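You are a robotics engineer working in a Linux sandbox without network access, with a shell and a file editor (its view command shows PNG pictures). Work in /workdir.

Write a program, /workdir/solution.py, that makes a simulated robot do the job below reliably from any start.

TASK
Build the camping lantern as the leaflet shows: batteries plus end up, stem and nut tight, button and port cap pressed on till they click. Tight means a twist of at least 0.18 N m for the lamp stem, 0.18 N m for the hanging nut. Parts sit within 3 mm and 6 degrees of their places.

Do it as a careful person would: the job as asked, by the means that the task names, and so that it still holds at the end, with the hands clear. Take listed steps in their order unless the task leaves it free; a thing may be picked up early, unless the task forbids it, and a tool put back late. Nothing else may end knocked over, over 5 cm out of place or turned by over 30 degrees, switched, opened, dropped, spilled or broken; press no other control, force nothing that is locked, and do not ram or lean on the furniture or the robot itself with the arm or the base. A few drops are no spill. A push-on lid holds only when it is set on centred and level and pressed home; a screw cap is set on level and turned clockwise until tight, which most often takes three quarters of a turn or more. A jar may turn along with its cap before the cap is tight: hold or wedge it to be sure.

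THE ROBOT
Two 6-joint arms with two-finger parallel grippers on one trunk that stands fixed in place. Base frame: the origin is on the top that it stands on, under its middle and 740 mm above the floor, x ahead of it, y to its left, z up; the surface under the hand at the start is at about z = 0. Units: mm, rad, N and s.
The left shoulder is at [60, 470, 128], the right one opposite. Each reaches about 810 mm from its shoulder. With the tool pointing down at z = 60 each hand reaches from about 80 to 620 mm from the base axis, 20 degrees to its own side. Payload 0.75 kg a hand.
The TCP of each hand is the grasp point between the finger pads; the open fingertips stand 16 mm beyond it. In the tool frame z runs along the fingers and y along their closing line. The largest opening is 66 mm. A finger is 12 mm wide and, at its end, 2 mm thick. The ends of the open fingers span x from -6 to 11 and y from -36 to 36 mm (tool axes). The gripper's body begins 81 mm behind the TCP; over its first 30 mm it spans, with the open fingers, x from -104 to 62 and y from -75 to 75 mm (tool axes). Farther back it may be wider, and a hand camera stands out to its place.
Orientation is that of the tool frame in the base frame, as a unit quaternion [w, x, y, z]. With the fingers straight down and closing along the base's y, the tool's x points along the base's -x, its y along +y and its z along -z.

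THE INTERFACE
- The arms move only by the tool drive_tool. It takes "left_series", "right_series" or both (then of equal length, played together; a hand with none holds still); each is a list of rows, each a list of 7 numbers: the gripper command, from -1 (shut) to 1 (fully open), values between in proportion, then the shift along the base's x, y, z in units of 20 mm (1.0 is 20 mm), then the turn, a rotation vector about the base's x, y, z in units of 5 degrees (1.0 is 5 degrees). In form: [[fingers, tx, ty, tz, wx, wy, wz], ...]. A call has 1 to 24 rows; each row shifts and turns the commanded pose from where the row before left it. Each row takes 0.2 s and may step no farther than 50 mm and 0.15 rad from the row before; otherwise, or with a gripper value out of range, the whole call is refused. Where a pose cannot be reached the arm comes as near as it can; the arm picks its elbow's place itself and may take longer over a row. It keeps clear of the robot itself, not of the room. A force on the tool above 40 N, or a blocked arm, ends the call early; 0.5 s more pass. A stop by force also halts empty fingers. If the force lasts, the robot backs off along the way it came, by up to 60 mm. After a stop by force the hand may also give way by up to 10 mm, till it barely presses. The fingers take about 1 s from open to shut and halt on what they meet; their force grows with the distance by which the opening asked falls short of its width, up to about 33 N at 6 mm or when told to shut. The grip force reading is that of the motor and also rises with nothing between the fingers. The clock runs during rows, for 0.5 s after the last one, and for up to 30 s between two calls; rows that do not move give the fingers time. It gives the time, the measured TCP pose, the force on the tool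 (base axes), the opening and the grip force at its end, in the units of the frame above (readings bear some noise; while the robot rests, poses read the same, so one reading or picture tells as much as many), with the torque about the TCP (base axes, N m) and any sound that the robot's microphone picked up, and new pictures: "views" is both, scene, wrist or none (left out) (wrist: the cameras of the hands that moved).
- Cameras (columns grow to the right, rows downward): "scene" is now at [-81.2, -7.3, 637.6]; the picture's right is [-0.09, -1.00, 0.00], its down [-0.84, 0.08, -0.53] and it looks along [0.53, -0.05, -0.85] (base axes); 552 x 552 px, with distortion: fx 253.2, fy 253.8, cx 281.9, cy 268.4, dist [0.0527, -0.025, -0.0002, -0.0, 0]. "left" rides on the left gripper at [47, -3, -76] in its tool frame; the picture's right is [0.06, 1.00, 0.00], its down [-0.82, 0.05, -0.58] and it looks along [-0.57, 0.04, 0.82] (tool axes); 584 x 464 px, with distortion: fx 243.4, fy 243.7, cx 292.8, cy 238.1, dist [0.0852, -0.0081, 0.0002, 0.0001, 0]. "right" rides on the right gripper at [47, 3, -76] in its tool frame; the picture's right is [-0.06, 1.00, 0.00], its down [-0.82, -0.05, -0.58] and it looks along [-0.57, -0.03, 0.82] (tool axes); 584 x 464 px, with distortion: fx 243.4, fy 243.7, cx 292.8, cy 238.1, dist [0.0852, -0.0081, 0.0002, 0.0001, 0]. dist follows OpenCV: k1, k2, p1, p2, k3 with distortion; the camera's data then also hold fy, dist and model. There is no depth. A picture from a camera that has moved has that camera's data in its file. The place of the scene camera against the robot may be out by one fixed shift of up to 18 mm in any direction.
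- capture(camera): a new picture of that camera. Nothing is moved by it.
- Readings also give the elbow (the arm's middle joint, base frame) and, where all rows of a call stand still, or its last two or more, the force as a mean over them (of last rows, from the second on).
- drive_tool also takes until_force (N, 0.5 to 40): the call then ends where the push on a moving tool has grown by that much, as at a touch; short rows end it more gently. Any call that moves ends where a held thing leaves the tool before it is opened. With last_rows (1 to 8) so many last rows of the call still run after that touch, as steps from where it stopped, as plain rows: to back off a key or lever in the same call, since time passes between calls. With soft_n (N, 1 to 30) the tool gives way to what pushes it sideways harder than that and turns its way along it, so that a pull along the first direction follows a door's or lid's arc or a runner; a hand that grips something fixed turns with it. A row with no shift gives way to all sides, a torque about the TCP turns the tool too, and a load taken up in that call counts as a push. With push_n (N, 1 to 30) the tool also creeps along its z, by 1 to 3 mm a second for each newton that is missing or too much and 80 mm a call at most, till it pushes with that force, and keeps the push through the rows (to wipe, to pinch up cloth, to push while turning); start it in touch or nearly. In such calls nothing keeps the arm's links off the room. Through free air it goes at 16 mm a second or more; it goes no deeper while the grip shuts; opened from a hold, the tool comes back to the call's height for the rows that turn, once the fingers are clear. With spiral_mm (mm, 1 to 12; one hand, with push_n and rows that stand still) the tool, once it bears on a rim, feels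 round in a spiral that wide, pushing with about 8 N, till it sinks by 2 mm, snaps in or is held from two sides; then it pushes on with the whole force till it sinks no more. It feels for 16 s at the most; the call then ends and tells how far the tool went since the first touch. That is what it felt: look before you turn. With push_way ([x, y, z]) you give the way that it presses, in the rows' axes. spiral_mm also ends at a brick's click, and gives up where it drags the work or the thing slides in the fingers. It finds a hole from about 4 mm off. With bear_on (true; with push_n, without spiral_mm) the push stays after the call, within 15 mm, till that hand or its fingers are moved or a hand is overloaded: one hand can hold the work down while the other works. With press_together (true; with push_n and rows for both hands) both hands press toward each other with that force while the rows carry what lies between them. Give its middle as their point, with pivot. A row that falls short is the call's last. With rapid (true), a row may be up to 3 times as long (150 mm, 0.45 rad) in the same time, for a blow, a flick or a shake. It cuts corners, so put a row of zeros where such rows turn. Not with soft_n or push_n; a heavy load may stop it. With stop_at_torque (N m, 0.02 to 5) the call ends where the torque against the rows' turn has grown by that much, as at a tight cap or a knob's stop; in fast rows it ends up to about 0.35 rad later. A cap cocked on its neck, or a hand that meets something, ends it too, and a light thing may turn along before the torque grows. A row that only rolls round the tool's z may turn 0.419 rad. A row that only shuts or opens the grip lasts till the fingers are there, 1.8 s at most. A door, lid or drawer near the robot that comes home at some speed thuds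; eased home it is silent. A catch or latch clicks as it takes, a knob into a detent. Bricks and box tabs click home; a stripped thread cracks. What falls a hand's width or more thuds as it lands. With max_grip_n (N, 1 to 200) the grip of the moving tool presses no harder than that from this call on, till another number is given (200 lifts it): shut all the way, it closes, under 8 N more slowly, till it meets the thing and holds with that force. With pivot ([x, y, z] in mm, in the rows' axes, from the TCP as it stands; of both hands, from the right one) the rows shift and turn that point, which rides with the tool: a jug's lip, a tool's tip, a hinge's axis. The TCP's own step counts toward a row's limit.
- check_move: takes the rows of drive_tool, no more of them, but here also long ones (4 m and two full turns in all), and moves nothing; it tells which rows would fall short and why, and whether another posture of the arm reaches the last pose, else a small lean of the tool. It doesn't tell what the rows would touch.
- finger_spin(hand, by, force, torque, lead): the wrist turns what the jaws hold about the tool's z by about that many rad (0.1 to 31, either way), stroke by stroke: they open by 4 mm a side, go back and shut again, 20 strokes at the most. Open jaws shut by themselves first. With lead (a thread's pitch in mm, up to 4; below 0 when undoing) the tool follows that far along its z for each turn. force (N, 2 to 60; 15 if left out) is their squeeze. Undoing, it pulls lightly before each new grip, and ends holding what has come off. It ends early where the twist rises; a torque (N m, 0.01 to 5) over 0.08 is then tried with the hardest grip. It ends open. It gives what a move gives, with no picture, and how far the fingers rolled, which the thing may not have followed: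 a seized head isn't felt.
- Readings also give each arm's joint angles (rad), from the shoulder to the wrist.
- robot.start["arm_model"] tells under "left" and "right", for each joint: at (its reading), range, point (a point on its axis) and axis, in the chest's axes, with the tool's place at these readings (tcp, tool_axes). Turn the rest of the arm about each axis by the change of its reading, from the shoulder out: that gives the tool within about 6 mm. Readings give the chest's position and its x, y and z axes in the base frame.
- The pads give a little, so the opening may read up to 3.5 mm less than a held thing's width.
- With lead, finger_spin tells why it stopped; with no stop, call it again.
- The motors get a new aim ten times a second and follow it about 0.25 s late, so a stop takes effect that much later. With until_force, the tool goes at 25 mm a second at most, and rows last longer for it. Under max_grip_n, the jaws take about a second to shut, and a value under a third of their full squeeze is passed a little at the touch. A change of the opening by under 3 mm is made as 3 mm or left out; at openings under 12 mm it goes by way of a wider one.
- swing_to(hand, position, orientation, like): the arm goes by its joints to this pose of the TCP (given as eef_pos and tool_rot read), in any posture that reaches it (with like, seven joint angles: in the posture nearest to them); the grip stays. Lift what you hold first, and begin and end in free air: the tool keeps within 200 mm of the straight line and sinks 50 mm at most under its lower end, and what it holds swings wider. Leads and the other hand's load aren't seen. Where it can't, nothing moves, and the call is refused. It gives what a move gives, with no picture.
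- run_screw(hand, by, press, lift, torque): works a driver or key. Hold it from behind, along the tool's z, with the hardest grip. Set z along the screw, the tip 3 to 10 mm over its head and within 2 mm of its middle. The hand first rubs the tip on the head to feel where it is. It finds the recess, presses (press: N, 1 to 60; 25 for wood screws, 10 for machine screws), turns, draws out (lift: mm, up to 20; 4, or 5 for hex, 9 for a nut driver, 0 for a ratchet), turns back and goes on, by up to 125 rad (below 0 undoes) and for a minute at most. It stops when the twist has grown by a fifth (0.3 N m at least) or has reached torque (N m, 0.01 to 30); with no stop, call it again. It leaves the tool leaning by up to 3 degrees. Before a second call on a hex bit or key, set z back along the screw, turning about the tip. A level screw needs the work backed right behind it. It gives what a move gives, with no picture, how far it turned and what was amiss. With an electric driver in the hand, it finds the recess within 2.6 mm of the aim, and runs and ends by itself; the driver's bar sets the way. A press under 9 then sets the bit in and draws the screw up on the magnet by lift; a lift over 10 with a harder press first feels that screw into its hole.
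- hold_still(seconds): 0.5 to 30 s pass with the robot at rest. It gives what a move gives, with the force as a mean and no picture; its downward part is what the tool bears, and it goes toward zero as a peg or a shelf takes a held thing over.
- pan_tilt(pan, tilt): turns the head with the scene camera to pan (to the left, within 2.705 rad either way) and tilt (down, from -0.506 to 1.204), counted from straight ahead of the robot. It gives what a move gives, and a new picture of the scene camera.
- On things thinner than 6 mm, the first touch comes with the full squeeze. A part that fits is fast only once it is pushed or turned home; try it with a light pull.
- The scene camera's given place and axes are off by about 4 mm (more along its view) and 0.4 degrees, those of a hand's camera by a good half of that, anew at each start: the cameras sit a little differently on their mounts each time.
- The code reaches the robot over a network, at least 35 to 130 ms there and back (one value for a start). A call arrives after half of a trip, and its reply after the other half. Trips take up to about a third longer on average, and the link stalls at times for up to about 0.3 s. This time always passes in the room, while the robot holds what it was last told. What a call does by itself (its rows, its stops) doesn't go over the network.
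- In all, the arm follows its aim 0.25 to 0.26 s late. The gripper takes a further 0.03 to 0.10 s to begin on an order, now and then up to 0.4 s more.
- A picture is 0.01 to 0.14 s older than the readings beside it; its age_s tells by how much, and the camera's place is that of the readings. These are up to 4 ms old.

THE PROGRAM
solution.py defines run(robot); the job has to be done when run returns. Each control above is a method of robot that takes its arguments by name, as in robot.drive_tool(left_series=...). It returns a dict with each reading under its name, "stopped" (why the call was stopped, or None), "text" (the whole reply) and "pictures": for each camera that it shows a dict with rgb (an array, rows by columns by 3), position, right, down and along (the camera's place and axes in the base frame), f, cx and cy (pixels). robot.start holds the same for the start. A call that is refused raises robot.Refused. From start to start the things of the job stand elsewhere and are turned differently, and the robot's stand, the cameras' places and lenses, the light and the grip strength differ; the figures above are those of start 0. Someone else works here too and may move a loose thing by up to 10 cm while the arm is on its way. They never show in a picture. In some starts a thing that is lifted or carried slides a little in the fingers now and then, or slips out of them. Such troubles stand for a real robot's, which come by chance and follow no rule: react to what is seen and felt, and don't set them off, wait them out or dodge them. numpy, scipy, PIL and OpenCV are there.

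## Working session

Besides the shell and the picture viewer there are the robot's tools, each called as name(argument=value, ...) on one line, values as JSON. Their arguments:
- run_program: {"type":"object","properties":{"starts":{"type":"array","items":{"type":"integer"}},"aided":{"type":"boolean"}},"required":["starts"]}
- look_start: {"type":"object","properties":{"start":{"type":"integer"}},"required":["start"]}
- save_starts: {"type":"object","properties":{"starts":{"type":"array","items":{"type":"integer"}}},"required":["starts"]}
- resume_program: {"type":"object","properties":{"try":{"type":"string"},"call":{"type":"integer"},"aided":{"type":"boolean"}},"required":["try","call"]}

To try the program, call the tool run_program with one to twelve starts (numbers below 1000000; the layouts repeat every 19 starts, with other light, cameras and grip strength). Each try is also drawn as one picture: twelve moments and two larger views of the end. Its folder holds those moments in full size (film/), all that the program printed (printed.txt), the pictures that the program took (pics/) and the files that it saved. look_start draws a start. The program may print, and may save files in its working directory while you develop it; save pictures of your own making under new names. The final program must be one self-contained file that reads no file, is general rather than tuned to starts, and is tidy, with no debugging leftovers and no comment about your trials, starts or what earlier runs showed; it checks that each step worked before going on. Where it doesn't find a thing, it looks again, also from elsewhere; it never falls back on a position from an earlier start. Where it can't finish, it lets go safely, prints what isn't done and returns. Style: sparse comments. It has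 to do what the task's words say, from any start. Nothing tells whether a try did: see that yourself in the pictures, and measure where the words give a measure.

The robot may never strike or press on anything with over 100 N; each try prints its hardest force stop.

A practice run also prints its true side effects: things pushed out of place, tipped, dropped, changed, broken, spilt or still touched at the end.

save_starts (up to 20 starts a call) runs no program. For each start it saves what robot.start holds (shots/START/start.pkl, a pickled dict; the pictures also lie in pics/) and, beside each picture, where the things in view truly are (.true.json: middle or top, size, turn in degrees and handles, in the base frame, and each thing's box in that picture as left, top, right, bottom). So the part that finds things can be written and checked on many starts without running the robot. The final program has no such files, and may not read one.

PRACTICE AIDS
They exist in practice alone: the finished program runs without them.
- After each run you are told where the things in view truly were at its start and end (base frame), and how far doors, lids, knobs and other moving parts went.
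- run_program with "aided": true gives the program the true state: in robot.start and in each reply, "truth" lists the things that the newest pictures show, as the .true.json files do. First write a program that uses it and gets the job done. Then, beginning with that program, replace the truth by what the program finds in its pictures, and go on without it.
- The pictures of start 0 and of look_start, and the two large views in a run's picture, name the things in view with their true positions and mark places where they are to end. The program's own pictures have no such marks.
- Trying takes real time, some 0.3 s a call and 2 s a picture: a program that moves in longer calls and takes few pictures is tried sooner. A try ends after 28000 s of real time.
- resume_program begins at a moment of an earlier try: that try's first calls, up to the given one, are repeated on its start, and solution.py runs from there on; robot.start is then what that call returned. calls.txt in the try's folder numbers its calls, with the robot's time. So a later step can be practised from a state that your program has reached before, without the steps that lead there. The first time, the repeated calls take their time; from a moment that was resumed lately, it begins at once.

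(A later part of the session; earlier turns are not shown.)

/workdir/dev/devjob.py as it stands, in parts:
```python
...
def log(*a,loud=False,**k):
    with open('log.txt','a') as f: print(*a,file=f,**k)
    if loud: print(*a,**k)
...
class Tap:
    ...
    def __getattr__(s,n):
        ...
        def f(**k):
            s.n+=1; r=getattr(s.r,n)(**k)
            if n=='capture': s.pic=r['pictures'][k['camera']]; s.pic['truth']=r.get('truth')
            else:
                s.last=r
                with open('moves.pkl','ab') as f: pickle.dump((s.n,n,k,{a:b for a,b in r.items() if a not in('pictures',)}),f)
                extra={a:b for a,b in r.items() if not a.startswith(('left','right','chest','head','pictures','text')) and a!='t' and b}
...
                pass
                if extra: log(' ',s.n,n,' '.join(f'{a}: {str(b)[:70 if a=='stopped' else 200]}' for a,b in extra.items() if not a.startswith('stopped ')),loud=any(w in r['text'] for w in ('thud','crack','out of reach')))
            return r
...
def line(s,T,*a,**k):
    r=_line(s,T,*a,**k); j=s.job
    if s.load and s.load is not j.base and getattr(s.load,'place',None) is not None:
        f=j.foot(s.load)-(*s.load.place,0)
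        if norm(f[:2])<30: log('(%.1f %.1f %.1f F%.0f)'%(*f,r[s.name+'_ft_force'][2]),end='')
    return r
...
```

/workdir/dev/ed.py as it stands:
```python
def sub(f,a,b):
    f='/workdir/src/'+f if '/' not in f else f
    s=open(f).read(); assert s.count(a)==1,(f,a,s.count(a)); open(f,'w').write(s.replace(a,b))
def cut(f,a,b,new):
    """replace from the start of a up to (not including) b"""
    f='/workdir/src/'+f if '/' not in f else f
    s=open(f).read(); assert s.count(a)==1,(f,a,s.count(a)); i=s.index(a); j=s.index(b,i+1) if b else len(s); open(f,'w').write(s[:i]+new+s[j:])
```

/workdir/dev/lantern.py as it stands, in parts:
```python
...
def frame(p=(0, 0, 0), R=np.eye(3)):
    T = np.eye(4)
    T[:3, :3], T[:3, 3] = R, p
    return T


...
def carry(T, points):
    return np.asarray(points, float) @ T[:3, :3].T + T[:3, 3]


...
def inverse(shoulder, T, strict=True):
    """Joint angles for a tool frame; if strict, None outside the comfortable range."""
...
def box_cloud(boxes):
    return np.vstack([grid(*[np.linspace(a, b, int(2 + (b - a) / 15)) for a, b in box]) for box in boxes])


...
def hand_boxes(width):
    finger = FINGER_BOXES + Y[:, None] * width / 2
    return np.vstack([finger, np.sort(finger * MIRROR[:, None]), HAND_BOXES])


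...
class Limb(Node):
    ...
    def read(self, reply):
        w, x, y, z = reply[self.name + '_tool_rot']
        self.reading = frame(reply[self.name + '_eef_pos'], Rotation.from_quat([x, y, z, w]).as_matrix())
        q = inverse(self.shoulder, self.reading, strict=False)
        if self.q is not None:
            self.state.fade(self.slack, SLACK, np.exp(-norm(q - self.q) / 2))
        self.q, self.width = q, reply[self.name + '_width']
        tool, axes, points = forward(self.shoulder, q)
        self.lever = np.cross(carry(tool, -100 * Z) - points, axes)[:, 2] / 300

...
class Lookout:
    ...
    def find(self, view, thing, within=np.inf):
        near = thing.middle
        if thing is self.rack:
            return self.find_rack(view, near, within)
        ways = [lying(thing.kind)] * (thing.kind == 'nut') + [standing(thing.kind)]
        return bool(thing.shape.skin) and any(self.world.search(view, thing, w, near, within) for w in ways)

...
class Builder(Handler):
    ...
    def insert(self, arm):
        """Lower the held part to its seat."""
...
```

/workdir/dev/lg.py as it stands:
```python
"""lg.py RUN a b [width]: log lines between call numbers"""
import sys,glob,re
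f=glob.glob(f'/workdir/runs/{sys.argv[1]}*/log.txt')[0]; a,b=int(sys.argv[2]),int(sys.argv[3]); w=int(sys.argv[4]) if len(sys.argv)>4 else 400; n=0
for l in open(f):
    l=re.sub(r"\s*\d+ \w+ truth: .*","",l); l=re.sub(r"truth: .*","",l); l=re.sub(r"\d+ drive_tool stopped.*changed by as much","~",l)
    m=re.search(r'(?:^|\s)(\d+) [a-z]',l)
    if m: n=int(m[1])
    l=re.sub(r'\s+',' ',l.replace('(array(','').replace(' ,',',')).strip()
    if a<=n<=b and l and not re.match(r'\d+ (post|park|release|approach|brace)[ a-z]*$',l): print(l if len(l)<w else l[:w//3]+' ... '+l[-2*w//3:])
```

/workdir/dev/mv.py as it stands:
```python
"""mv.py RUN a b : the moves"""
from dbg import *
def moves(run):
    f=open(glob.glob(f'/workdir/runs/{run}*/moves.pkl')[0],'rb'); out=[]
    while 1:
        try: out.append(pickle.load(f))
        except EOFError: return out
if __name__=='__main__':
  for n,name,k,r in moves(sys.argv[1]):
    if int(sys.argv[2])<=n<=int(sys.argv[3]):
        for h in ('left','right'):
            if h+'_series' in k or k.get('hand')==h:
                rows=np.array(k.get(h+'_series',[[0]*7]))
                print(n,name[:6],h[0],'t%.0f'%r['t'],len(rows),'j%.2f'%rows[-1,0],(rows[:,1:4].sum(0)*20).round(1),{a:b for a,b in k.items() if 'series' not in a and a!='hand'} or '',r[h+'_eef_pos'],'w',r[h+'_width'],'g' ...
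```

```bash
cd /workdir/dev; python - <<'E'
from ed import *
s=open('devjob.py').read()
if "extra.pop('truth'" not in s: sub('/workdir/dev/devjob.py',"extra.pop('stops so far',0)","extra.pop('stops so far',0); extra.pop('truth',0)\n                if 'until_force' in k: extra={}; log('~',end='')")
E
sed -i 's/^for l in open(f):/for l in open(f):\n    l=re.sub(r"\\s*\\d+ \\w+ truth: .*","",l); l=re.sub(r"truth: .*","",l); l=re.sub(r"\\d+ drive_tool stopped.*changed by as much","~",l)/' lg.py
python - <<'E'
import re,glob
for f in glob.glob('/workdir/runs/038*/log.txt'):
    s=open(f).read(); s=re.sub(r" *\d+ \w+ truth: .*\n","",s); s=re.sub(r"truth: .*","",s); s=re.sub(r" *\d+ drive_tool stopped.*changed by as much *\n","~",s); open(f,'w').write(s)
E
python lg.py 038_start19 645 760 900; python mv.py 038_start19 690 711
```

```text
651 look r base:0.97,0 leaf:0.95,1 cove:0.64,0 !rod
652 look l base:0.60,2 cove:0.66,0
diffuser True [-0.3 -0.5 87.8] 0.5
653 install diffuser [-0.3 -0.5 87.8] tilt 0.5
653 install globe
653 survey
658 look s leaf:0.89,0 base:0.79,1 hood:0.76,0 !cove !seal !cap
658 survey
658 pick r globe 26 20
660 look r leaf:0.83,2 hood:0.80,10
662 look r leaf:0.76,1 hood:0.82,4
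665 look r leaf:0.62,1 hood:0.79,2
671 look r leaf:0.75,0 hood:0.83,2 [289.6, 146.1, 54.7]), 0.1, True, 57.0)
671 pick r globe 26 20 w57.0
675 look r !base:0.70,0 !cove:0.13,2 stem:0.69,0 [ -1.8, 3.7, 254.2]), 1.0, True, 57.0)
676 look l base:0.45,3 cove:0.53,5 !cap !glob [ -1.9, 3.8, 254.3]), 1.1, False, 57.0)
(-0.9 1.8 239.0 F9)(-1.1 0.9 223.3 F12)(0.4 -1.5 212.6 F7)(1.7 -0.4 199.3 F10)(1.0 -0.1 188.4 F9)(0.1 0.7 177.3 F7)(1.6 -0.3 164.8 F7)(1.8 -0.2 153.0 F7)(1.0 -0.0 142.0 F5)(-1.0 -1.5 130.1 F6)(2.4 1.0 118.7 F4)(0.2 -0.0 107.0 F3)(1.0 -0.8 98.8 F3) 690 look r base:0.85,0 leaf:0.95,0 !cove:0.45,0 !seal !butt [ 0.7, -0.9, 99. ]), 0.8, True, 57.0)
691 look l base:0.45,1 cove:0.59,1 !butt !cap !glob [ 0.7, -0.9, 99. ]), 0.8, False, 57.0)
(-0.2 -0.8 98.1 F2)(-0.6 -0.6 97.9 F5)(-1.2 -0.3 97.5 F5)(-1.1 0.5 95.5 F5)(-1.2 0.5 95.5 F7)(-1.3 0.7 95.6 F8)(-1.4 0.8 95.6 F7)(-0.4 0.7 94.7 F10)(-0.4 0.7 94.7 F11)(-0.4 1.3 93.1 F14)(0.2 0.6 89.1 F11)(0.1 0.6 87.7 F13)(0.1 0.7 87.6 F16)(0.7 0.8 82.4 F9) 706 drive_tool stopped: stopped in row 3 (right hand): the force on the tool changed by as muc
708 drive_tool stopped: stopped in row 3 (right hand): the force on the tool changed by as muc
710 look r !base:0.57,0 stem:0.75,0 [ -7.2, 6.1, 246.7]), 3.0, True, 56.6)
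711 look l base:0.49,4 cove:0.49,1 !seal !cap !glob [ -7.2, 6., 246.8]), 3.1, False, 56.6)
711 install globe TROUBLE the globe does not go home
711 install globe
711 survey
716 look s leaf:0.77,0 base:0.83,0 hood:0.76,0 !seal !cap [453.2, -64.3, 208.2]), 20.5, True, 56.6)
716 survey
721 look r base:0.71,0 !cove:0.33,0 stem:0.76,1 !seal [ 0.4, -1.5, 236.9]), 0.4, True, 56.6)
722 look l base:0.47,1 cove:0.45,1 !seal !cap !glob [ 0.4, -1.5, 236.8]), 0.3, False, 56.6)
(-0.7 0.7 230.8 F7)(-1.5 -0.3 216.5 F6)(-0.9 -1.2 203.9 F10)(1.6 0.2 191.7 F10)(1.5 0.5 179.5 F8)(0.1 -2.4 168.6 F7)(1.6 -0.0 157.1 F6)(1.2 0.8 145.1 F5)(0.6 0.0 133.8 F5)(1.0 -0.6 121.2 F4)(0.1 -0.8 110.8 F4)(-2.0 -2.2 99.4 F4) 735 look r base:0.84,0 leaf:0.95,1 !cove:0.40,0 !seal [-2.7, -2.2, 98.7]), 0.8, True, 56.6)
736 look l !base:0.44,2 cove:0.58,1 !seal !cap !glob [-2.7, -2.2, 98.7]), 0.8, False, 56.6)
(-0.3 0.1 96.7 F3)(0.3 -0.2 94.4 F3)(0.7 -0.8 92.8 F2)(0.7 1.3 91.4 F2)(-0.9 0.5 91.3 F5)(-0.9 0.5 91.3 F6)(-0.8 0.8 91.3 F5)(-0.3 0.5 91.2 F8)(-0.4 0.5 91.1 F10)(-1.4 1.1 90.9 F8)(-0.7 0.3 90.7 F15)(0.1 -0.1 90.3 F11)(1.6 -1.3 80.1 F3) 750 drive_tool stopped: stopped in row 2 (right hand): the force on the tool changed by as muc
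752 drive_tool stopped: stopped in row 3 (right hand): the force on the tool changed by as muc
754 look r base:0.69,0 stem:0.83,0 [ -6.3, 3.7, 248.1]), 2.6, True, 56.6)
755 look l base:0.47,1 cove:0.49,0 !seal !cap !glob [ -6.3, 3.8, 248. ]), 2.6, False, 56.6)
755 install globe TROUBLE the globe does not go home
755 install globe
755 survey
760 look s leaf:0.79,0 base:0.83,0 hood:0.76,0 !cove !seal !cap [452.7, -68., 211.6]), 20.1, True, 56.6)
760 survey
692 drive_ r t1241 4 j-1.00 [-0.1  0.  -1.2]  [247.4, -32.9, 203.4] w 57.0 g 17.2 F [6.3, 13.1, 1.5]  
693 drive_ r t1242 4 j-1.00 [ 0.4 -0.1 -2. ]  [247.3, -32.9, 203.2] w 57.0 g 17.6 F [6.7, 14.1, 4.8]  
694 drive_ r t1243 4 j-1.00 [ 0.3 -0.3 -2.5]  [247.5, -32.6, 202.9] w 57.0 g 17.2 F [6.7, 13.3, 5.3]  
695 drive_ r t1245 4 j-1.00 [ 0.2 -0.5 -2.5]  [247.4, -32.8, 200.9] w 57.0 g 16.9 F [6.2, 13.9, 5.2]  
696 drive_ r t1246 4 j-1.00 [ 1.3 -1.2 -2. ]  [247.3, -33.0, 200.9] w 57.0 g 17.2 F [5.3, 13.2, 7.3]  
697 drive_ r t1248 4 j-1.00 [ 0.1 -0.8 -2.5]  [247.3, -33.4, 201.0] w 57.0 g 17.2 F [5.7, 13.6, 8.1]  
698 drive_ r t1249 4 j-1.00 [-0.  -0.8 -2.5]  [247.3, -33.5, 201.0] w 57.0 g 16.5 F [6.3, 12.0, 7.3]  
699 drive_ r t1250 4 j-1.00 [-0.1 -0.9 -2.5]  [247.3, -34.7, 200.1] w 57.0 g 16.5 F [5.7, 12.7, 10.3]  
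700 drive_ r t1252 4 j-1.00 [-0.2 -0.4 -2.4]  [247.2, -35.0, 200.1] w 57.0 g 17.3 F [4.0, 10.7, 11.3]  
701 drive_ r t1253 4 j-1.00 [  0.5   1.3 -10.6]  [248.2, -34.9, 198.5] w 57.0 g 17.1 F [1.2, 2.0, 13.9]  
702 drive_ r t1254 4 j-1.00 [-2.3  0.9 -2.7]  [248.4, -34.8, 194.5] w 57.0 g 17.9 F [-0.4, -2.1, 11.4]  
703 drive_ r t1256 4 j-1.00 [ 0.1  0.4 -2.6]  [248.4, -34.4, 193.1] w 57.0 g 17.2 F [0.1, -1.3, 12.7]  
704 drive_ r t1257 4 j-1.00 [-0.4  0.5 -2.5]  [248.3, -34.3, 193.0] w 57.0 g 17.2 F [0.5, -1.2, 16.4]  
705 drive_ r t1258 4 j-1.00 [-0.3  0.5 -2.5]  [248.2, -33.3, 187.7] w 57.0 g 17.1 F [-0.6, -2.1, 9.2]  
706 drive_ r t1260 12 j-1.00 [ 0.  0. 18.] {'until_force': 0.5} [248.0, -33.6, 187.5] w 57.0 g 17.1 F [-1.7, -3.5, -1.5] stopped in row 3 (right hand): the force on the tool changed 
707 drive_ r t1262 10 j-1.00 [0. 0. 0.] {'push_n': 27, 'push_way': [0, 0, -1]} [249.1, -27.6, 185.3] w 57.0 g 16.6 F [1.3, 2.7, 33.4]  
708 drive_ r t1263 12 j-1.00 [ 0.  0. 18.] {'until_force': 0.5} [249.0, -27.5, 185.5] w 56.6 g 17.4 F [-2.2, -5.5, 0.0] stopped in row 3 (right hand): the force on the tool changed 
709 drive_ r t1266 12 j-1.00 [  1.    0.9 165.9]  [251.3, -24.8, 351.5] w 56.6 g 16.6 F [-6.0, -14.6, -13.9]  
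```

```bash
cd /workdir/dev; sed -i 's/stopped.\*changed by as much"/stopped.*changed by as.*"/' lg.py; python lg.py 038_start32 64 160 500; python mv.py 038_start32 74 82;  python lg.py 038_start22 117 180 500; python lg.py 038_start36 98 125 500
```

```text
66 look r base:0.89,1 leaf:0.72,4 !rod
68 look r base:0.89,1 leaf:0.69,2
71 look r base:0.83,1 !leaf:0.25,2 !rack
77 pick r base 80 20 w7.2
~
85 survey
88 look s leaf:0.95,0 base:0.59,5 hood:0.74,0
88 survey
88 move base [246. -38. 0.]
88 pick r button 74 0
90 look r butt:0.89,8 !glob
92 look r butt:0.83,2
95 look r butt:0.76,3
100 look r butt:0.85,1 refl:0.54,5 [-165.7, 336., 56.1]), 0.8, True, 22.7)
100 pick r button 74 0 w22.7
104 look r !base:0.06,23 cove:0.88,3 [-18.7, -87.7, 66. ]), 0.8, True, 22.7)
105 look l base:0.47,13 cove:0.87,7 !butt [-25.1, -87.4, 65.8]), 0.8, False, 22.7)
(-2.7 0.7 54.4 F-0) 107 look r base:0.50,13 cove:0.84,2 [-20.9, -83.2, 52.7]), 1.4, True, 22.7)
108 look l !base:0.41,5 cove:0.85,0 !butt [-20.9, -83.2, 52.7]), 1.4, False, 22.7)
(-1.2 1.3 51.0 F0)(-0.7 0.4 50.5 F0)(1.4 -0.7 47.0 F-1)(-0.4 1.0 45.8 F-2)(0.3 0.4 45.2 F-0)(-0.1 -0.3 45.1 F-0)(-0.4 -0.6 44.3 F0)
120 look r base:0.46,0 cove:0.85,1 rack:0.76,0 !butt
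121 look l !base:0.44,6 cove:0.83,1 !butt
button False [-0. 0. 44.3] 0.0
122 survey
127 look s leaf:0.91,0 base:0.64,0 hood:0.76,0
129 look s leaf:0.88,1 base:0.64,2 hood:0.82,0
131 look s leaf:0.91,2 base:0.61,2 hood:0.72,0
131 survey
137 look l !base:0.44,1 cove:0.83,2 !butt
138 look r base:0.47,3 !butt
~ 144 look l !base:0.42,2 cove:0.87,0 !butt
145 look r base:0.47,0 !butt
button False [ 0. 0. 44.3] 0.0
146 survey
152 look s leaf:0.93,1 base:0.62,1 hood:0.77,0
154 look s leaf:0.89,1 base:0.62,1 hood:0.84,0
156 look s leaf:0.91,2 base:0.62,2 hood:0.74,0
156 survey
156 install button TROUBLE the button did not click
156 install button
156 survey
158 look s leaf:0.95,1 base:0.63,1 hood:0.77,0 !butt
158 survey
74 drive_ r t147 4 j-0.27 [ 1.3  1.4 13.9]  [413.0, -13.6, 69.8] w 24.5 g 0.0 F [2.9, 2.6, -4.1]  
75 drive_ r t148 4 j-0.27 [0.4 0.1 1.7]  [414.2, -12.4, 70.2] w 24.5 g 0.1 F [10.1, 10.2, -3.2]  
76 drive_ r t150 4 j-0.27 [-0.5 -2.   1.1]  [414.1, -12.5, 71.6] w 24.5 g 0.1 F [10.5, 11.6, -4.0]  
77 drive_ r t152 4 j-1.00 [0. 0. 0.] {'max_grip_n': 200} [413.7, -13.8, 71.6] w 7.2 g 32.9 F [2.7, 3.1, -2.1]  
78 drive_ r t157 24 j-1.00 [-163.   -24.3   -2.5]  [256.6, -42.6, 70.3] w 7.6 g 33.1 F [9.5, 13.4, -4.1]  
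79 drive_ r t158 4 j-1.00 [-5.8  3.3  0.9]  [252.6, -40.4, 70.3] w 7.6 g 33.0 F [9.9, 13.5, -2.1]  
80 drive_ r t160 4 j-1.00 [-1.4  0.9  0.8]  [246.5, -37.4, 70.7] w 7.6 g 32.7 F [7.7, 13.5, -3.4]  
81 drive_ r t161 12 j-1.00 [ 0.  0. 18.] {'until_force': 0.5} [246.4, -37.5, 70.6] w 7.6 g 32.5 F [0.6, 0.1, -0.4] stopped in row 2 (right hand): the force on the tool changed 
82 drive_ r t163 9 j-1.00 [0. 0. 0.] {'max_grip_n': 1} [246.4, -37.5, 70.6] w 7.6 g 3.7 F [-0.8, -2.0, 0.1]  
117 look s leaf:0.88,0 base:0.59,5 hood:0.72,0
117 survey
117 move base [251. -34. 0.]
117 pick r button 35 0
119 look r butt:0.92,6 leaf:0.92,6
121 look r butt:0.91,3 leaf:0.50,1
125 look r butt:0.89,2 leaf:0.81,0
129 look r butt:0.80,2 leaf:0.96,1 [101.1, 224.7, 54.5]), 0.9, True, 23.1)
129 pick r button 35 0 w23.1
133 look r !base:0.29,6 rack:0.88,3 [-22.4, -83.8, 78.5]), 0.5, True, 23.1)
134 look l base:0.53,1 cove:0.82,3 [-23., -83.8, 78.5]), 0.5, True, 23.1)
(0.9 0.9 63.5 F1)(0.0 0.9 60.6 F4)(0.4 1.2 57.9 F5) 138 look r !base:0.21,13 rack:0.86,0 [-17.9, -83.5, 58.1]), 0.5, True, 23.1)
139 look l base:0.48,0 cove:0.81,0 [-17.6, -84., 58.5]), 0.5, True, 23.1)
(-0.4 -1.3 56.7 F5)(0.0 0.0 54.5 F5)(0.4 -0.2 52.1 F3)(-0.5 -0.3 50.9 F8)(-0.2 -0.3 49.5 F10)(0.6 -0.1 47.6 F11)(0.6 0.1 47.4 F9)(0.6 0.1 47.4 F12)(1.0 0.5 45.8 F12)(1.1 0.6 44.2 F15)
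154 look r !base:0.27,6 rack:0.87,0
155 look l base:0.45,2 cove:0.83,0 !butt
button True [ 0.7 -0.3 42.7] 1.0
160 look r !base:0.32,8 cove:0.50,1 rack:0.83,2
161 look l base:0.49,1 cove:0.84,2 !butt
165 drive_tool stopped: stopped in row 7 (right hand): the force on the tool passed its limit
167 look r !base:0.34,1 cove:0.70,0 !butt
168 look l base:0.49,0 cove:0.83,0 !butt
button False [ 0.5 -0.3 42.3] 1.1
169 survey
175 look s leaf:0.88,0 base:0.53,0 hood:0.71,0
177 look s leaf:0.94,1 base:0.58,2 hood:0.92,1
179 look s leaf:0.93,1 base:0.58,0 hood:0.74,1
179 survey
179 install button TROUBLE the button did not click
179 install button
179 survey
102 survey
105 look s leaf:0.93,0 base:0.49,2 hood:0.71,0
105 survey
105 move base [252. -41. 0.]
105 pick r button 36 0
107 look r butt:0.94,5
109 look r butt:0.93,2
112 look r butt:0.90,1
117 look r butt:0.80,1 [233.3, -13.5, 58.1]), 0.9, True, 22.4)
117 pick r button 36 0 w22.4
119 look r !base:0.17,3 rack:0.82,1 [-18.1, -82.2, 64.6]), 0.8, True, 22.4)
120 look l rod:0.79,0 rod:0.77,2 [-18., -82.3, 64.6]), 0.8, None, 22.4)
120 install button TROUBLE the base is not where it was
120 install button
120 survey
123 look s leaf:0.91,0 hood:0.71,0 cove:0.77,0 [461.9, 8., 280.6]), 0.8, None, 22.4)
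123 survey
```

```bash
cd /workdir/dev; cat > /tmp/r.py <<'E'
import sys; sys.path.insert(0,'/workdir/dev')
from mv import *
import re
def T_of(r,h):
    w,x,y,z=r[h+'_tool_rot']; return frame(r[h+'_eef_pos'],Rotation.from_quat([x,y,z,w]).as_matrix())
first=1
for f in sorted(glob.glob('/workdir/runs/03[678]*/moves.pkl')):
    run=f.split('/')[-2]; prev=None
    for n,name,k,r in moves(run+'/../'+run):
        if 'out of reach' in r['text']:
            h='left' if 'left_series' in k else 'right'; sh=np.array([60,470 if h=='left' else -470,128.])
            t=r['text']; i=t.index('out of reach'); line=t[t.rfind('\n',0,i)+1:t.find('\n',i)]
            rows=np.array(k[h+'_series']); A=T_of(prev,h); B=T_of(r,h)
            print(run,n,len(rows),A[:3,3].round(),'->',(A[:3,3]+rows[:,1:4].sum(0)*20).round(),'got',B[:3,3].round(),(inverse(sh,B,False)/DEG).round(), line[:600 if first else 130]); first=0
        prev=r
E
python /tmp/r.py
```

```text
036_start8 86 6 [  77. -350.   91.] -> [  80. -349.   45.] got [  78. -350.   86.] [ 78. -23. 144.   2.  80.   3.] right hand out of reach, approached as far as the arm can: row 1 (row 1: the arm would meet the robot's body; short by 4.0 mm and 0.0 rad)
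036_start8 91 7 [ 127. -331.  117.] -> [  81. -350.   84.] got [  82. -350.   88.] [ 77. -23. 144.   2.  80.   2.] right hand out of reach, approached as far as the arm can: row 5 (row 5: the arm would meet the robot's body; short by 3.0 mm and 
038_start102 193 15 [328. -92. 233.] -> [ 45.  98. 154.] got [ 49.  96. 153.] [ 99.  37.  52. -24.  82.  60.] right hand out of reach, approached as far as the arm can: row 13 (row 13: the arm would meet the robot's body; short by 6.0 mm an
038_start102 311 6 [375. 335. 230.] -> [377. 333. 264.] got [375. 335. 240.] [-15.  19.  71. -18. 125. 135.] left hand out of reach, approached as far as the arm can: row 3 (row 3: joint 5 at its end (1 is at the shoulder); short by 10.0 m
038_start103 60 6 [  76. -346.   86.] -> [  79. -353.   44.] got [  76. -350.   64.] [ 79. -20. 147.   2.  75.   3.] right hand out of reach, approached as far as the arm can: row 3 (row 3: the arm would meet the robot's body; short by 3.0 mm and 
038_start19 51 6 [ 196. -407.   89.] -> [ 190. -404.   44.] got [ 193. -406.   78.] [ 26. -36. 152.  -0.  63. -32.] right hand out of reach, approached as far as the arm can: row 2 (row 2: the arm would meet the robot's body; short by 6.0 mm and 
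038_start22 224 24 [134. -84. 115.] -> [ 230. -424.   97.] got [ 216. -406.   68.] [ 56. -13. 146. -29.  73. -11.] right hand out of reach, approached as far as the arm can: row 19 (row 19: the arm would meet the robot's body; short by 7.0 mm an
038_start27 87 15 [ 158. -318.  163.] -> [  67. -348.   90.] got [  81. -339.  105.] [ 98. -29. 144. -11.  81. -36.] right hand out of reach, approached as far as the arm can: row 11 (row 11: the arm would meet the robot's body; short by 8.0 mm an
038_start27 92 15 [ 159. -319.  162.] -> [  68. -350.   91.] got [  85. -338.  105.] [ 96. -29. 143. -11.  81. -36.] right hand out of reach, approached as far as the arm can: row 11 (row 11: the arm would meet the robot's body; short by 8.0 mm an
038_start27 97 10 [ 143. -325.  146.] -> [  75. -348.   93.] got [  82. -343.  102.] [ 83. -33. 145.  -2.  78. -17.] right hand out of reach, approached as far as the arm can: row 7 (row 7: the arm would meet the robot's body; short by 4.0 mm and 
038_start27 102 9 [ 138. -321.  134.] -> [  74. -345.   90.] got [  77. -345.   93.] [ 83. -24. 143.  -1.  81.  -4.] right hand out of reach, approached as far as the arm can: row 7 (row 7: the arm would meet the robot's body; short by 6.0 mm and 
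038_start27 107 11 [ 145. -324.  151.] -> [  72. -349.   93.] got [  84. -342.  104.] [ 85. -34. 145.  -4.  78. -27.] right hand out of reach, approached as far as the arm can: row 8 (row 8: the arm would meet the robot's body; short by 9.0 mm and 
038_start27 112 13 [ 152. -320.  153.] -> [  70. -352.   90.] got [  83. -340.  105.] [ 93. -27. 143.  -9.  82. -27.] right hand out of reach, approached as far as the arm can: row 9 (row 9: the arm would meet the robot's body; short by 4.0 mm and 
038_start36 603 6 [ 170. -320.   80.] -> [ 174. -322.   37.] got [ 173. -320.   49.] [102.  -6. 155. -51.  68. 144.] right hand out of reach, approached as far as the arm can: row 5 (row 5: the arm would meet the robot's body; short by 8.0 mm and 
038_start36 610 6 [ 172. -319.   82.] -> [ 175. -323.   39.] got [ 174. -319.   49.] [102.  -6. 155. -51.  67. 145.] right hand out of reach, approached as far as the arm can: row 5 (row 5: the arm would meet the robot's body; short by 7.0 mm and 
```

```bash
cd /workdir/dev; cat > /tmp/r.py <<'E'
import sys; sys.path.insert(0,'/workdir/dev')
from mv import *
def T_of(r,h):
    w,x,y,z=r[h+'_tool_rot']; return frame(r[h+'_eef_pos'],Rotation.from_quat([x,y,z,w]).as_matrix())
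out=[]
for f in sorted(glob.glob('/workdir/runs/03[678]*/moves.pkl')):
    run=f.split('/')[-2]; last=None
    for n,name,k,r in moves(run+'/../'+run):
        if name!='drive_tool': continue
        h='left' if 'left_series' in k else 'right'; sh=np.array([60,470 if h=='left' else -470,128.]); B=T_of(r,h); bad="robot's body" in r['text']
        if norm((B[:3,3]-sh)[:2])>260: continue
        if not bad and last is not None and norm(B[:3,3]-last)<25: continue
        last=B[:3,3]
        C=box_cloud(hand_boxes(r[h+'_width'])); P=carry(B,C); d=norm(P-sh,axis=1); i=d.argmin(); q=inverse(sh,B,False)
        if d[i]<125 or bad: out.append((d[i].round(),'BAD'*bad,run[4:],n,'pt',C[i].round(),'rad',norm((P[i]-sh)[:2]).round(),'z',P[i,2].round(),'w',round(r[h+'_width']),(q/DEG).round()))
for o in sorted(out,key=lambda o:o[0]): print(*o)
E
python /tmp/r.py
```

```text
78.0 BAD start27 87 pt [ 23.  65. -27.] rad 77.0 z 140.0 w 66 [ 98. -29. 144. -11.  81. -36.]
79.0 BAD start27 92 pt [ 23.  65. -27.] rad 78.0 z 139.0 w 66 [ 96. -29. 143. -11.  81. -36.]
87.0 BAD start27 112 pt [ 23.  65. -27.] rad 87.0 z 139.0 w 66 [ 93. -27. 143.  -9.  82. -27.]
91.0 BAD start19 51 pt [ 62.  14. -72.] rad 89.0 z 148.0 w 66 [ 26. -36. 152.  -0.  63. -32.]
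92.0 BAD start27 107 pt [ 23.  65. -27.] rad 91.0 z 136.0 w 66 [ 85. -34. 145.  -4.  78. -27.]
92.0  start36 601 pt [ 18. -76. -94.] rad 92.0 z 129.0 w 66 [103. -13. 153. -47.  74. 139.]
93.0  start8 98 pt [ 62. -14. -72.] rad 92.0 z 137.0 w 66 [ 78. -16. 148.   2.  70.   2.]
93.0 BAD start103 60 pt [ 62. -14. -72.] rad 90.0 z 153.0 w 66 [ 79. -20. 147.   2.  75.   3.]
93.0 BAD start36 603 pt [   5.  -76. -108.] rad 93.0 z 118.0 w 66 [102.  -6. 155. -51.  68. 144.]
93.0  start36 608 pt [ 18. -76. -94.] rad 93.0 z 131.0 w 66 [103. -13. 152. -48.  74. 137.]
93.0 BAD start36 610 pt [   5.  -76. -108.] rad 93.0 z 118.0 w 66 [102.  -6. 155. -51.  67. 145.]
94.0  start8 104 pt [ 62. -14. -72.] rad 92.0 z 111.0 w 34 [ 78. -11. 150.   2.  63.   2.]
94.0  start102 381 pt [  62.   14. -102.] rad 93.0 z 120.0 w 45 [-11. -27. 158.   1.  42. -21.]
95.0  start102 376 pt [ 62.  14. -92.] rad 95.0 z 137.0 w 66 [-10. -32. 155.  -0.  50. -18.]
96.0  start19 49 pt [ 62.  14. -72.] rad 91.0 z 159.0 w 66 [ 25. -37. 150.  -0.  66. -33.]
97.0  start19 56 pt [ 62.   0. -72.] rad 97.0 z 125.0 w 66 [ 27. -22. 151.  -0.  60.  -2.]
98.0  start102 383 pt [ 62.  14. -72.] rad 95.0 z 149.0 w 27 [-11. -37. 150.  -0.  60. -19.]
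98.0 BAD start27 97 pt [ 62.  14. -72.] rad 80.0 z 185.0 w 66 [ 83. -33. 145.  -2.  78. -17.]
99.0  start103 408 pt [-130.  -25.  -96.] rad 99.0 z 128.0 w 49 [ 91.  -9. 142.   1.  49. 159.]
100.0 BAD start8 86 pt [ 62. -14. -72.] rad 89.0 z 175.0 w 66 [ 78. -23. 144.   2.  80.   3.]
101.0  start101 403 pt [  62.    0. -102.] rad 100.0 z 146.0 w 66 [ 17. -32. 155.   4.  48.  -3.]
101.0  start101 408 pt [  62.    0. -102.] rad 101.0 z 120.0 w 45 [ 17. -27. 158.   5.  40.  -3.]
101.0  start102 374 pt [ 62.  14. -72.] rad 98.0 z 154.0 w 66 [-13. -37. 150.  -1.  60. -19.]
102.0 BAD start8 91 pt [ 62. -14. -72.] rad 90.0 z 177.0 w 66 [ 77. -23. 144.   2.  80.   2.]
102.0  start8 96 pt [ 62. -14. -72.] rad 90.0 z 177.0 w 66 [ 77. -23. 144.   2.  80.   2.]
102.0  start8 106 pt [ 62. -14. -72.] rad 92.0 z 172.0 w 16 [ 77. -22. 144.   2.  79.   2.]
103.0  start8 84 pt [ 62. -14. -72.] rad 88.0 z 180.0 w 66 [ 79. -24. 144.   2.  81.   3.]
103.0  start103 405 pt [-130.  -25.  -96.] rad 97.0 z 164.0 w 66 [ 92. -14. 139.   0.  58. 159.]
103.0  start19 63 pt [ 62.  14. -72.] rad 99.0 z 157.0 w 22 [ 26. -27. 146.  -0.  69.  -2.]
104.0  start103 58 pt [ 62. -14. -72.] rad 93.0 z 176.0 w 66 [ 79. -22. 144.   2.  80.   3.]
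105.0  start101 401 pt [ 62.   0. -72.] rad 102.0 z 152.0 w 66 [ 17. -38. 150.   4.  58.  -4.]
106.0  start101 411 pt [ 62. -14. -72.] rad 104.0 z 147.0 w 27 [ 16. -36. 150.   5.  57.  -3.]
107.0 BAD start27 102 pt [ 62.  14. -72.] rad 93.0 z 182.0 w 66 [ 83. -24. 143.  -1.  81.  -4.]
107.0  start28 555 pt [  18.  -76. -108.] rad 107.0 z 136.0 w 66 [ 84. -12. 151. -51.  71. 137.]
109.0  start19 54 pt [ 62.  14. -72.] rad 103.0 z 165.0 w 66 [ 26. -27. 145.  -0.  70.  -2.]
109.0  start28 567 pt [  18.  -76. -108.] rad 108.0 z 136.0 w 2 [ 83. -12. 151. -50.  70. 136.]
109.0  start31 150 pt [ 62.  14. -72.] rad 107.0 z 149.0 w 66 [ 27. -29. 148.   0.  61. -14.]
110.0  start12 162 pt [ 62.   0. -72.] rad 108.0 z 148.0 w 66 [ 28. -29. 148.  -0.  62.  -1.]
111.0  start31 156 pt [ 62.  14. -82.] rad 111.0 z 132.0 w 42 [ 28. -24. 150.  -0.  54. -13.]
111.0  start36 166 pt [ 62. -14. -82.] rad 111.0 z 126.0 w 66 [-19. -23. 151.   0.  53.   3.]
111.0  start36 270 pt [ 62. -14. -72.] rad 109.0 z 149.0 w 66 [-61. -30. 148.   3.  60.  10.]
111.0  start36 276 pt [ 62. -14. -82.] rad 110.0 z 131.0 w 42 [-61. -26. 151.   3.  53.  11.]
113.0  start12 167 pt [ 62.   0. -82.] rad 113.0 z 133.0 w 42 [ 27. -24. 150.   0.  54.  -1.]
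113.0  start102 385 pt [ 62.  14. -72.] rad 96.0 z 187.0 w 27 [-11. -40. 144.  -1.  69. -18.]
113.0  start102 386 pt [ 62.  14. -72.] rad 85.0 z 203.0 w 32 [-22. -44. 143.   1.  75. -29.]
113.0 BAD start22 224 pt [ 23.  65. -40.] rad 108.0 z 96.0 w 66 [ 56. -13. 146. -29.  73. -11.]
114.0  start103 412 pt [-130.  -25.  -96.] rad 99.0 z 184.0 w 32 [ 91. -17. 137.   0.  62. 159.]
114.0  start36 175 pt [ 62. -14. -72.] rad 112.0 z 152.0 w 16 [-19. -28. 146.   0.  63.   3.]
115.0  start28 557 pt [   5.  -76. -108.] rad 113.0 z 104.0 w 66 [ 82.  -1. 153. -56.  62. 147.]
117.0  start36 164 pt [ 62.   0. -72.] rad 113.0 z 156.0 w 66 [-21. -28. 146.  -0.  63.   1.]
119.0  start31 447 pt [ -42.   42. -181.] rad 83.0 z 214.0 w 0 [  57.  -42.  159.   54.   31. -160.]
121.0  start31 158 pt [ 62.  14. -72.] rad 110.0 z 179.0 w 25 [ 28. -32. 143.   0.  69. -13.]
122.0  start36 281 pt [ 62. -14. -72.] rad 110.0 z 179.0 w 25 [-61. -33. 143.   3.  68.  11.]
123.0  start12 171 pt [ 62.   0. -72.] rad 111.0 z 181.0 w 24 [ 28. -32. 142.   0.  70.  -1.]
124.0  start31 148 pt [ 62.  14. -72.] rad 109.0 z 189.0 w 66 [ 29. -33. 141.   0.  71. -12.]
124.0  start36 267 pt [ 62. -14. -72.] rad 108.0 z 189.0 w 66 [-62. -34. 142.   3.  70.   9.]
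125.0  start103 403 pt [-130.  -25.  -96.] rad 100.0 z 203.0 w 66 [ 92. -19. 134.   0.  67. 159.]
```

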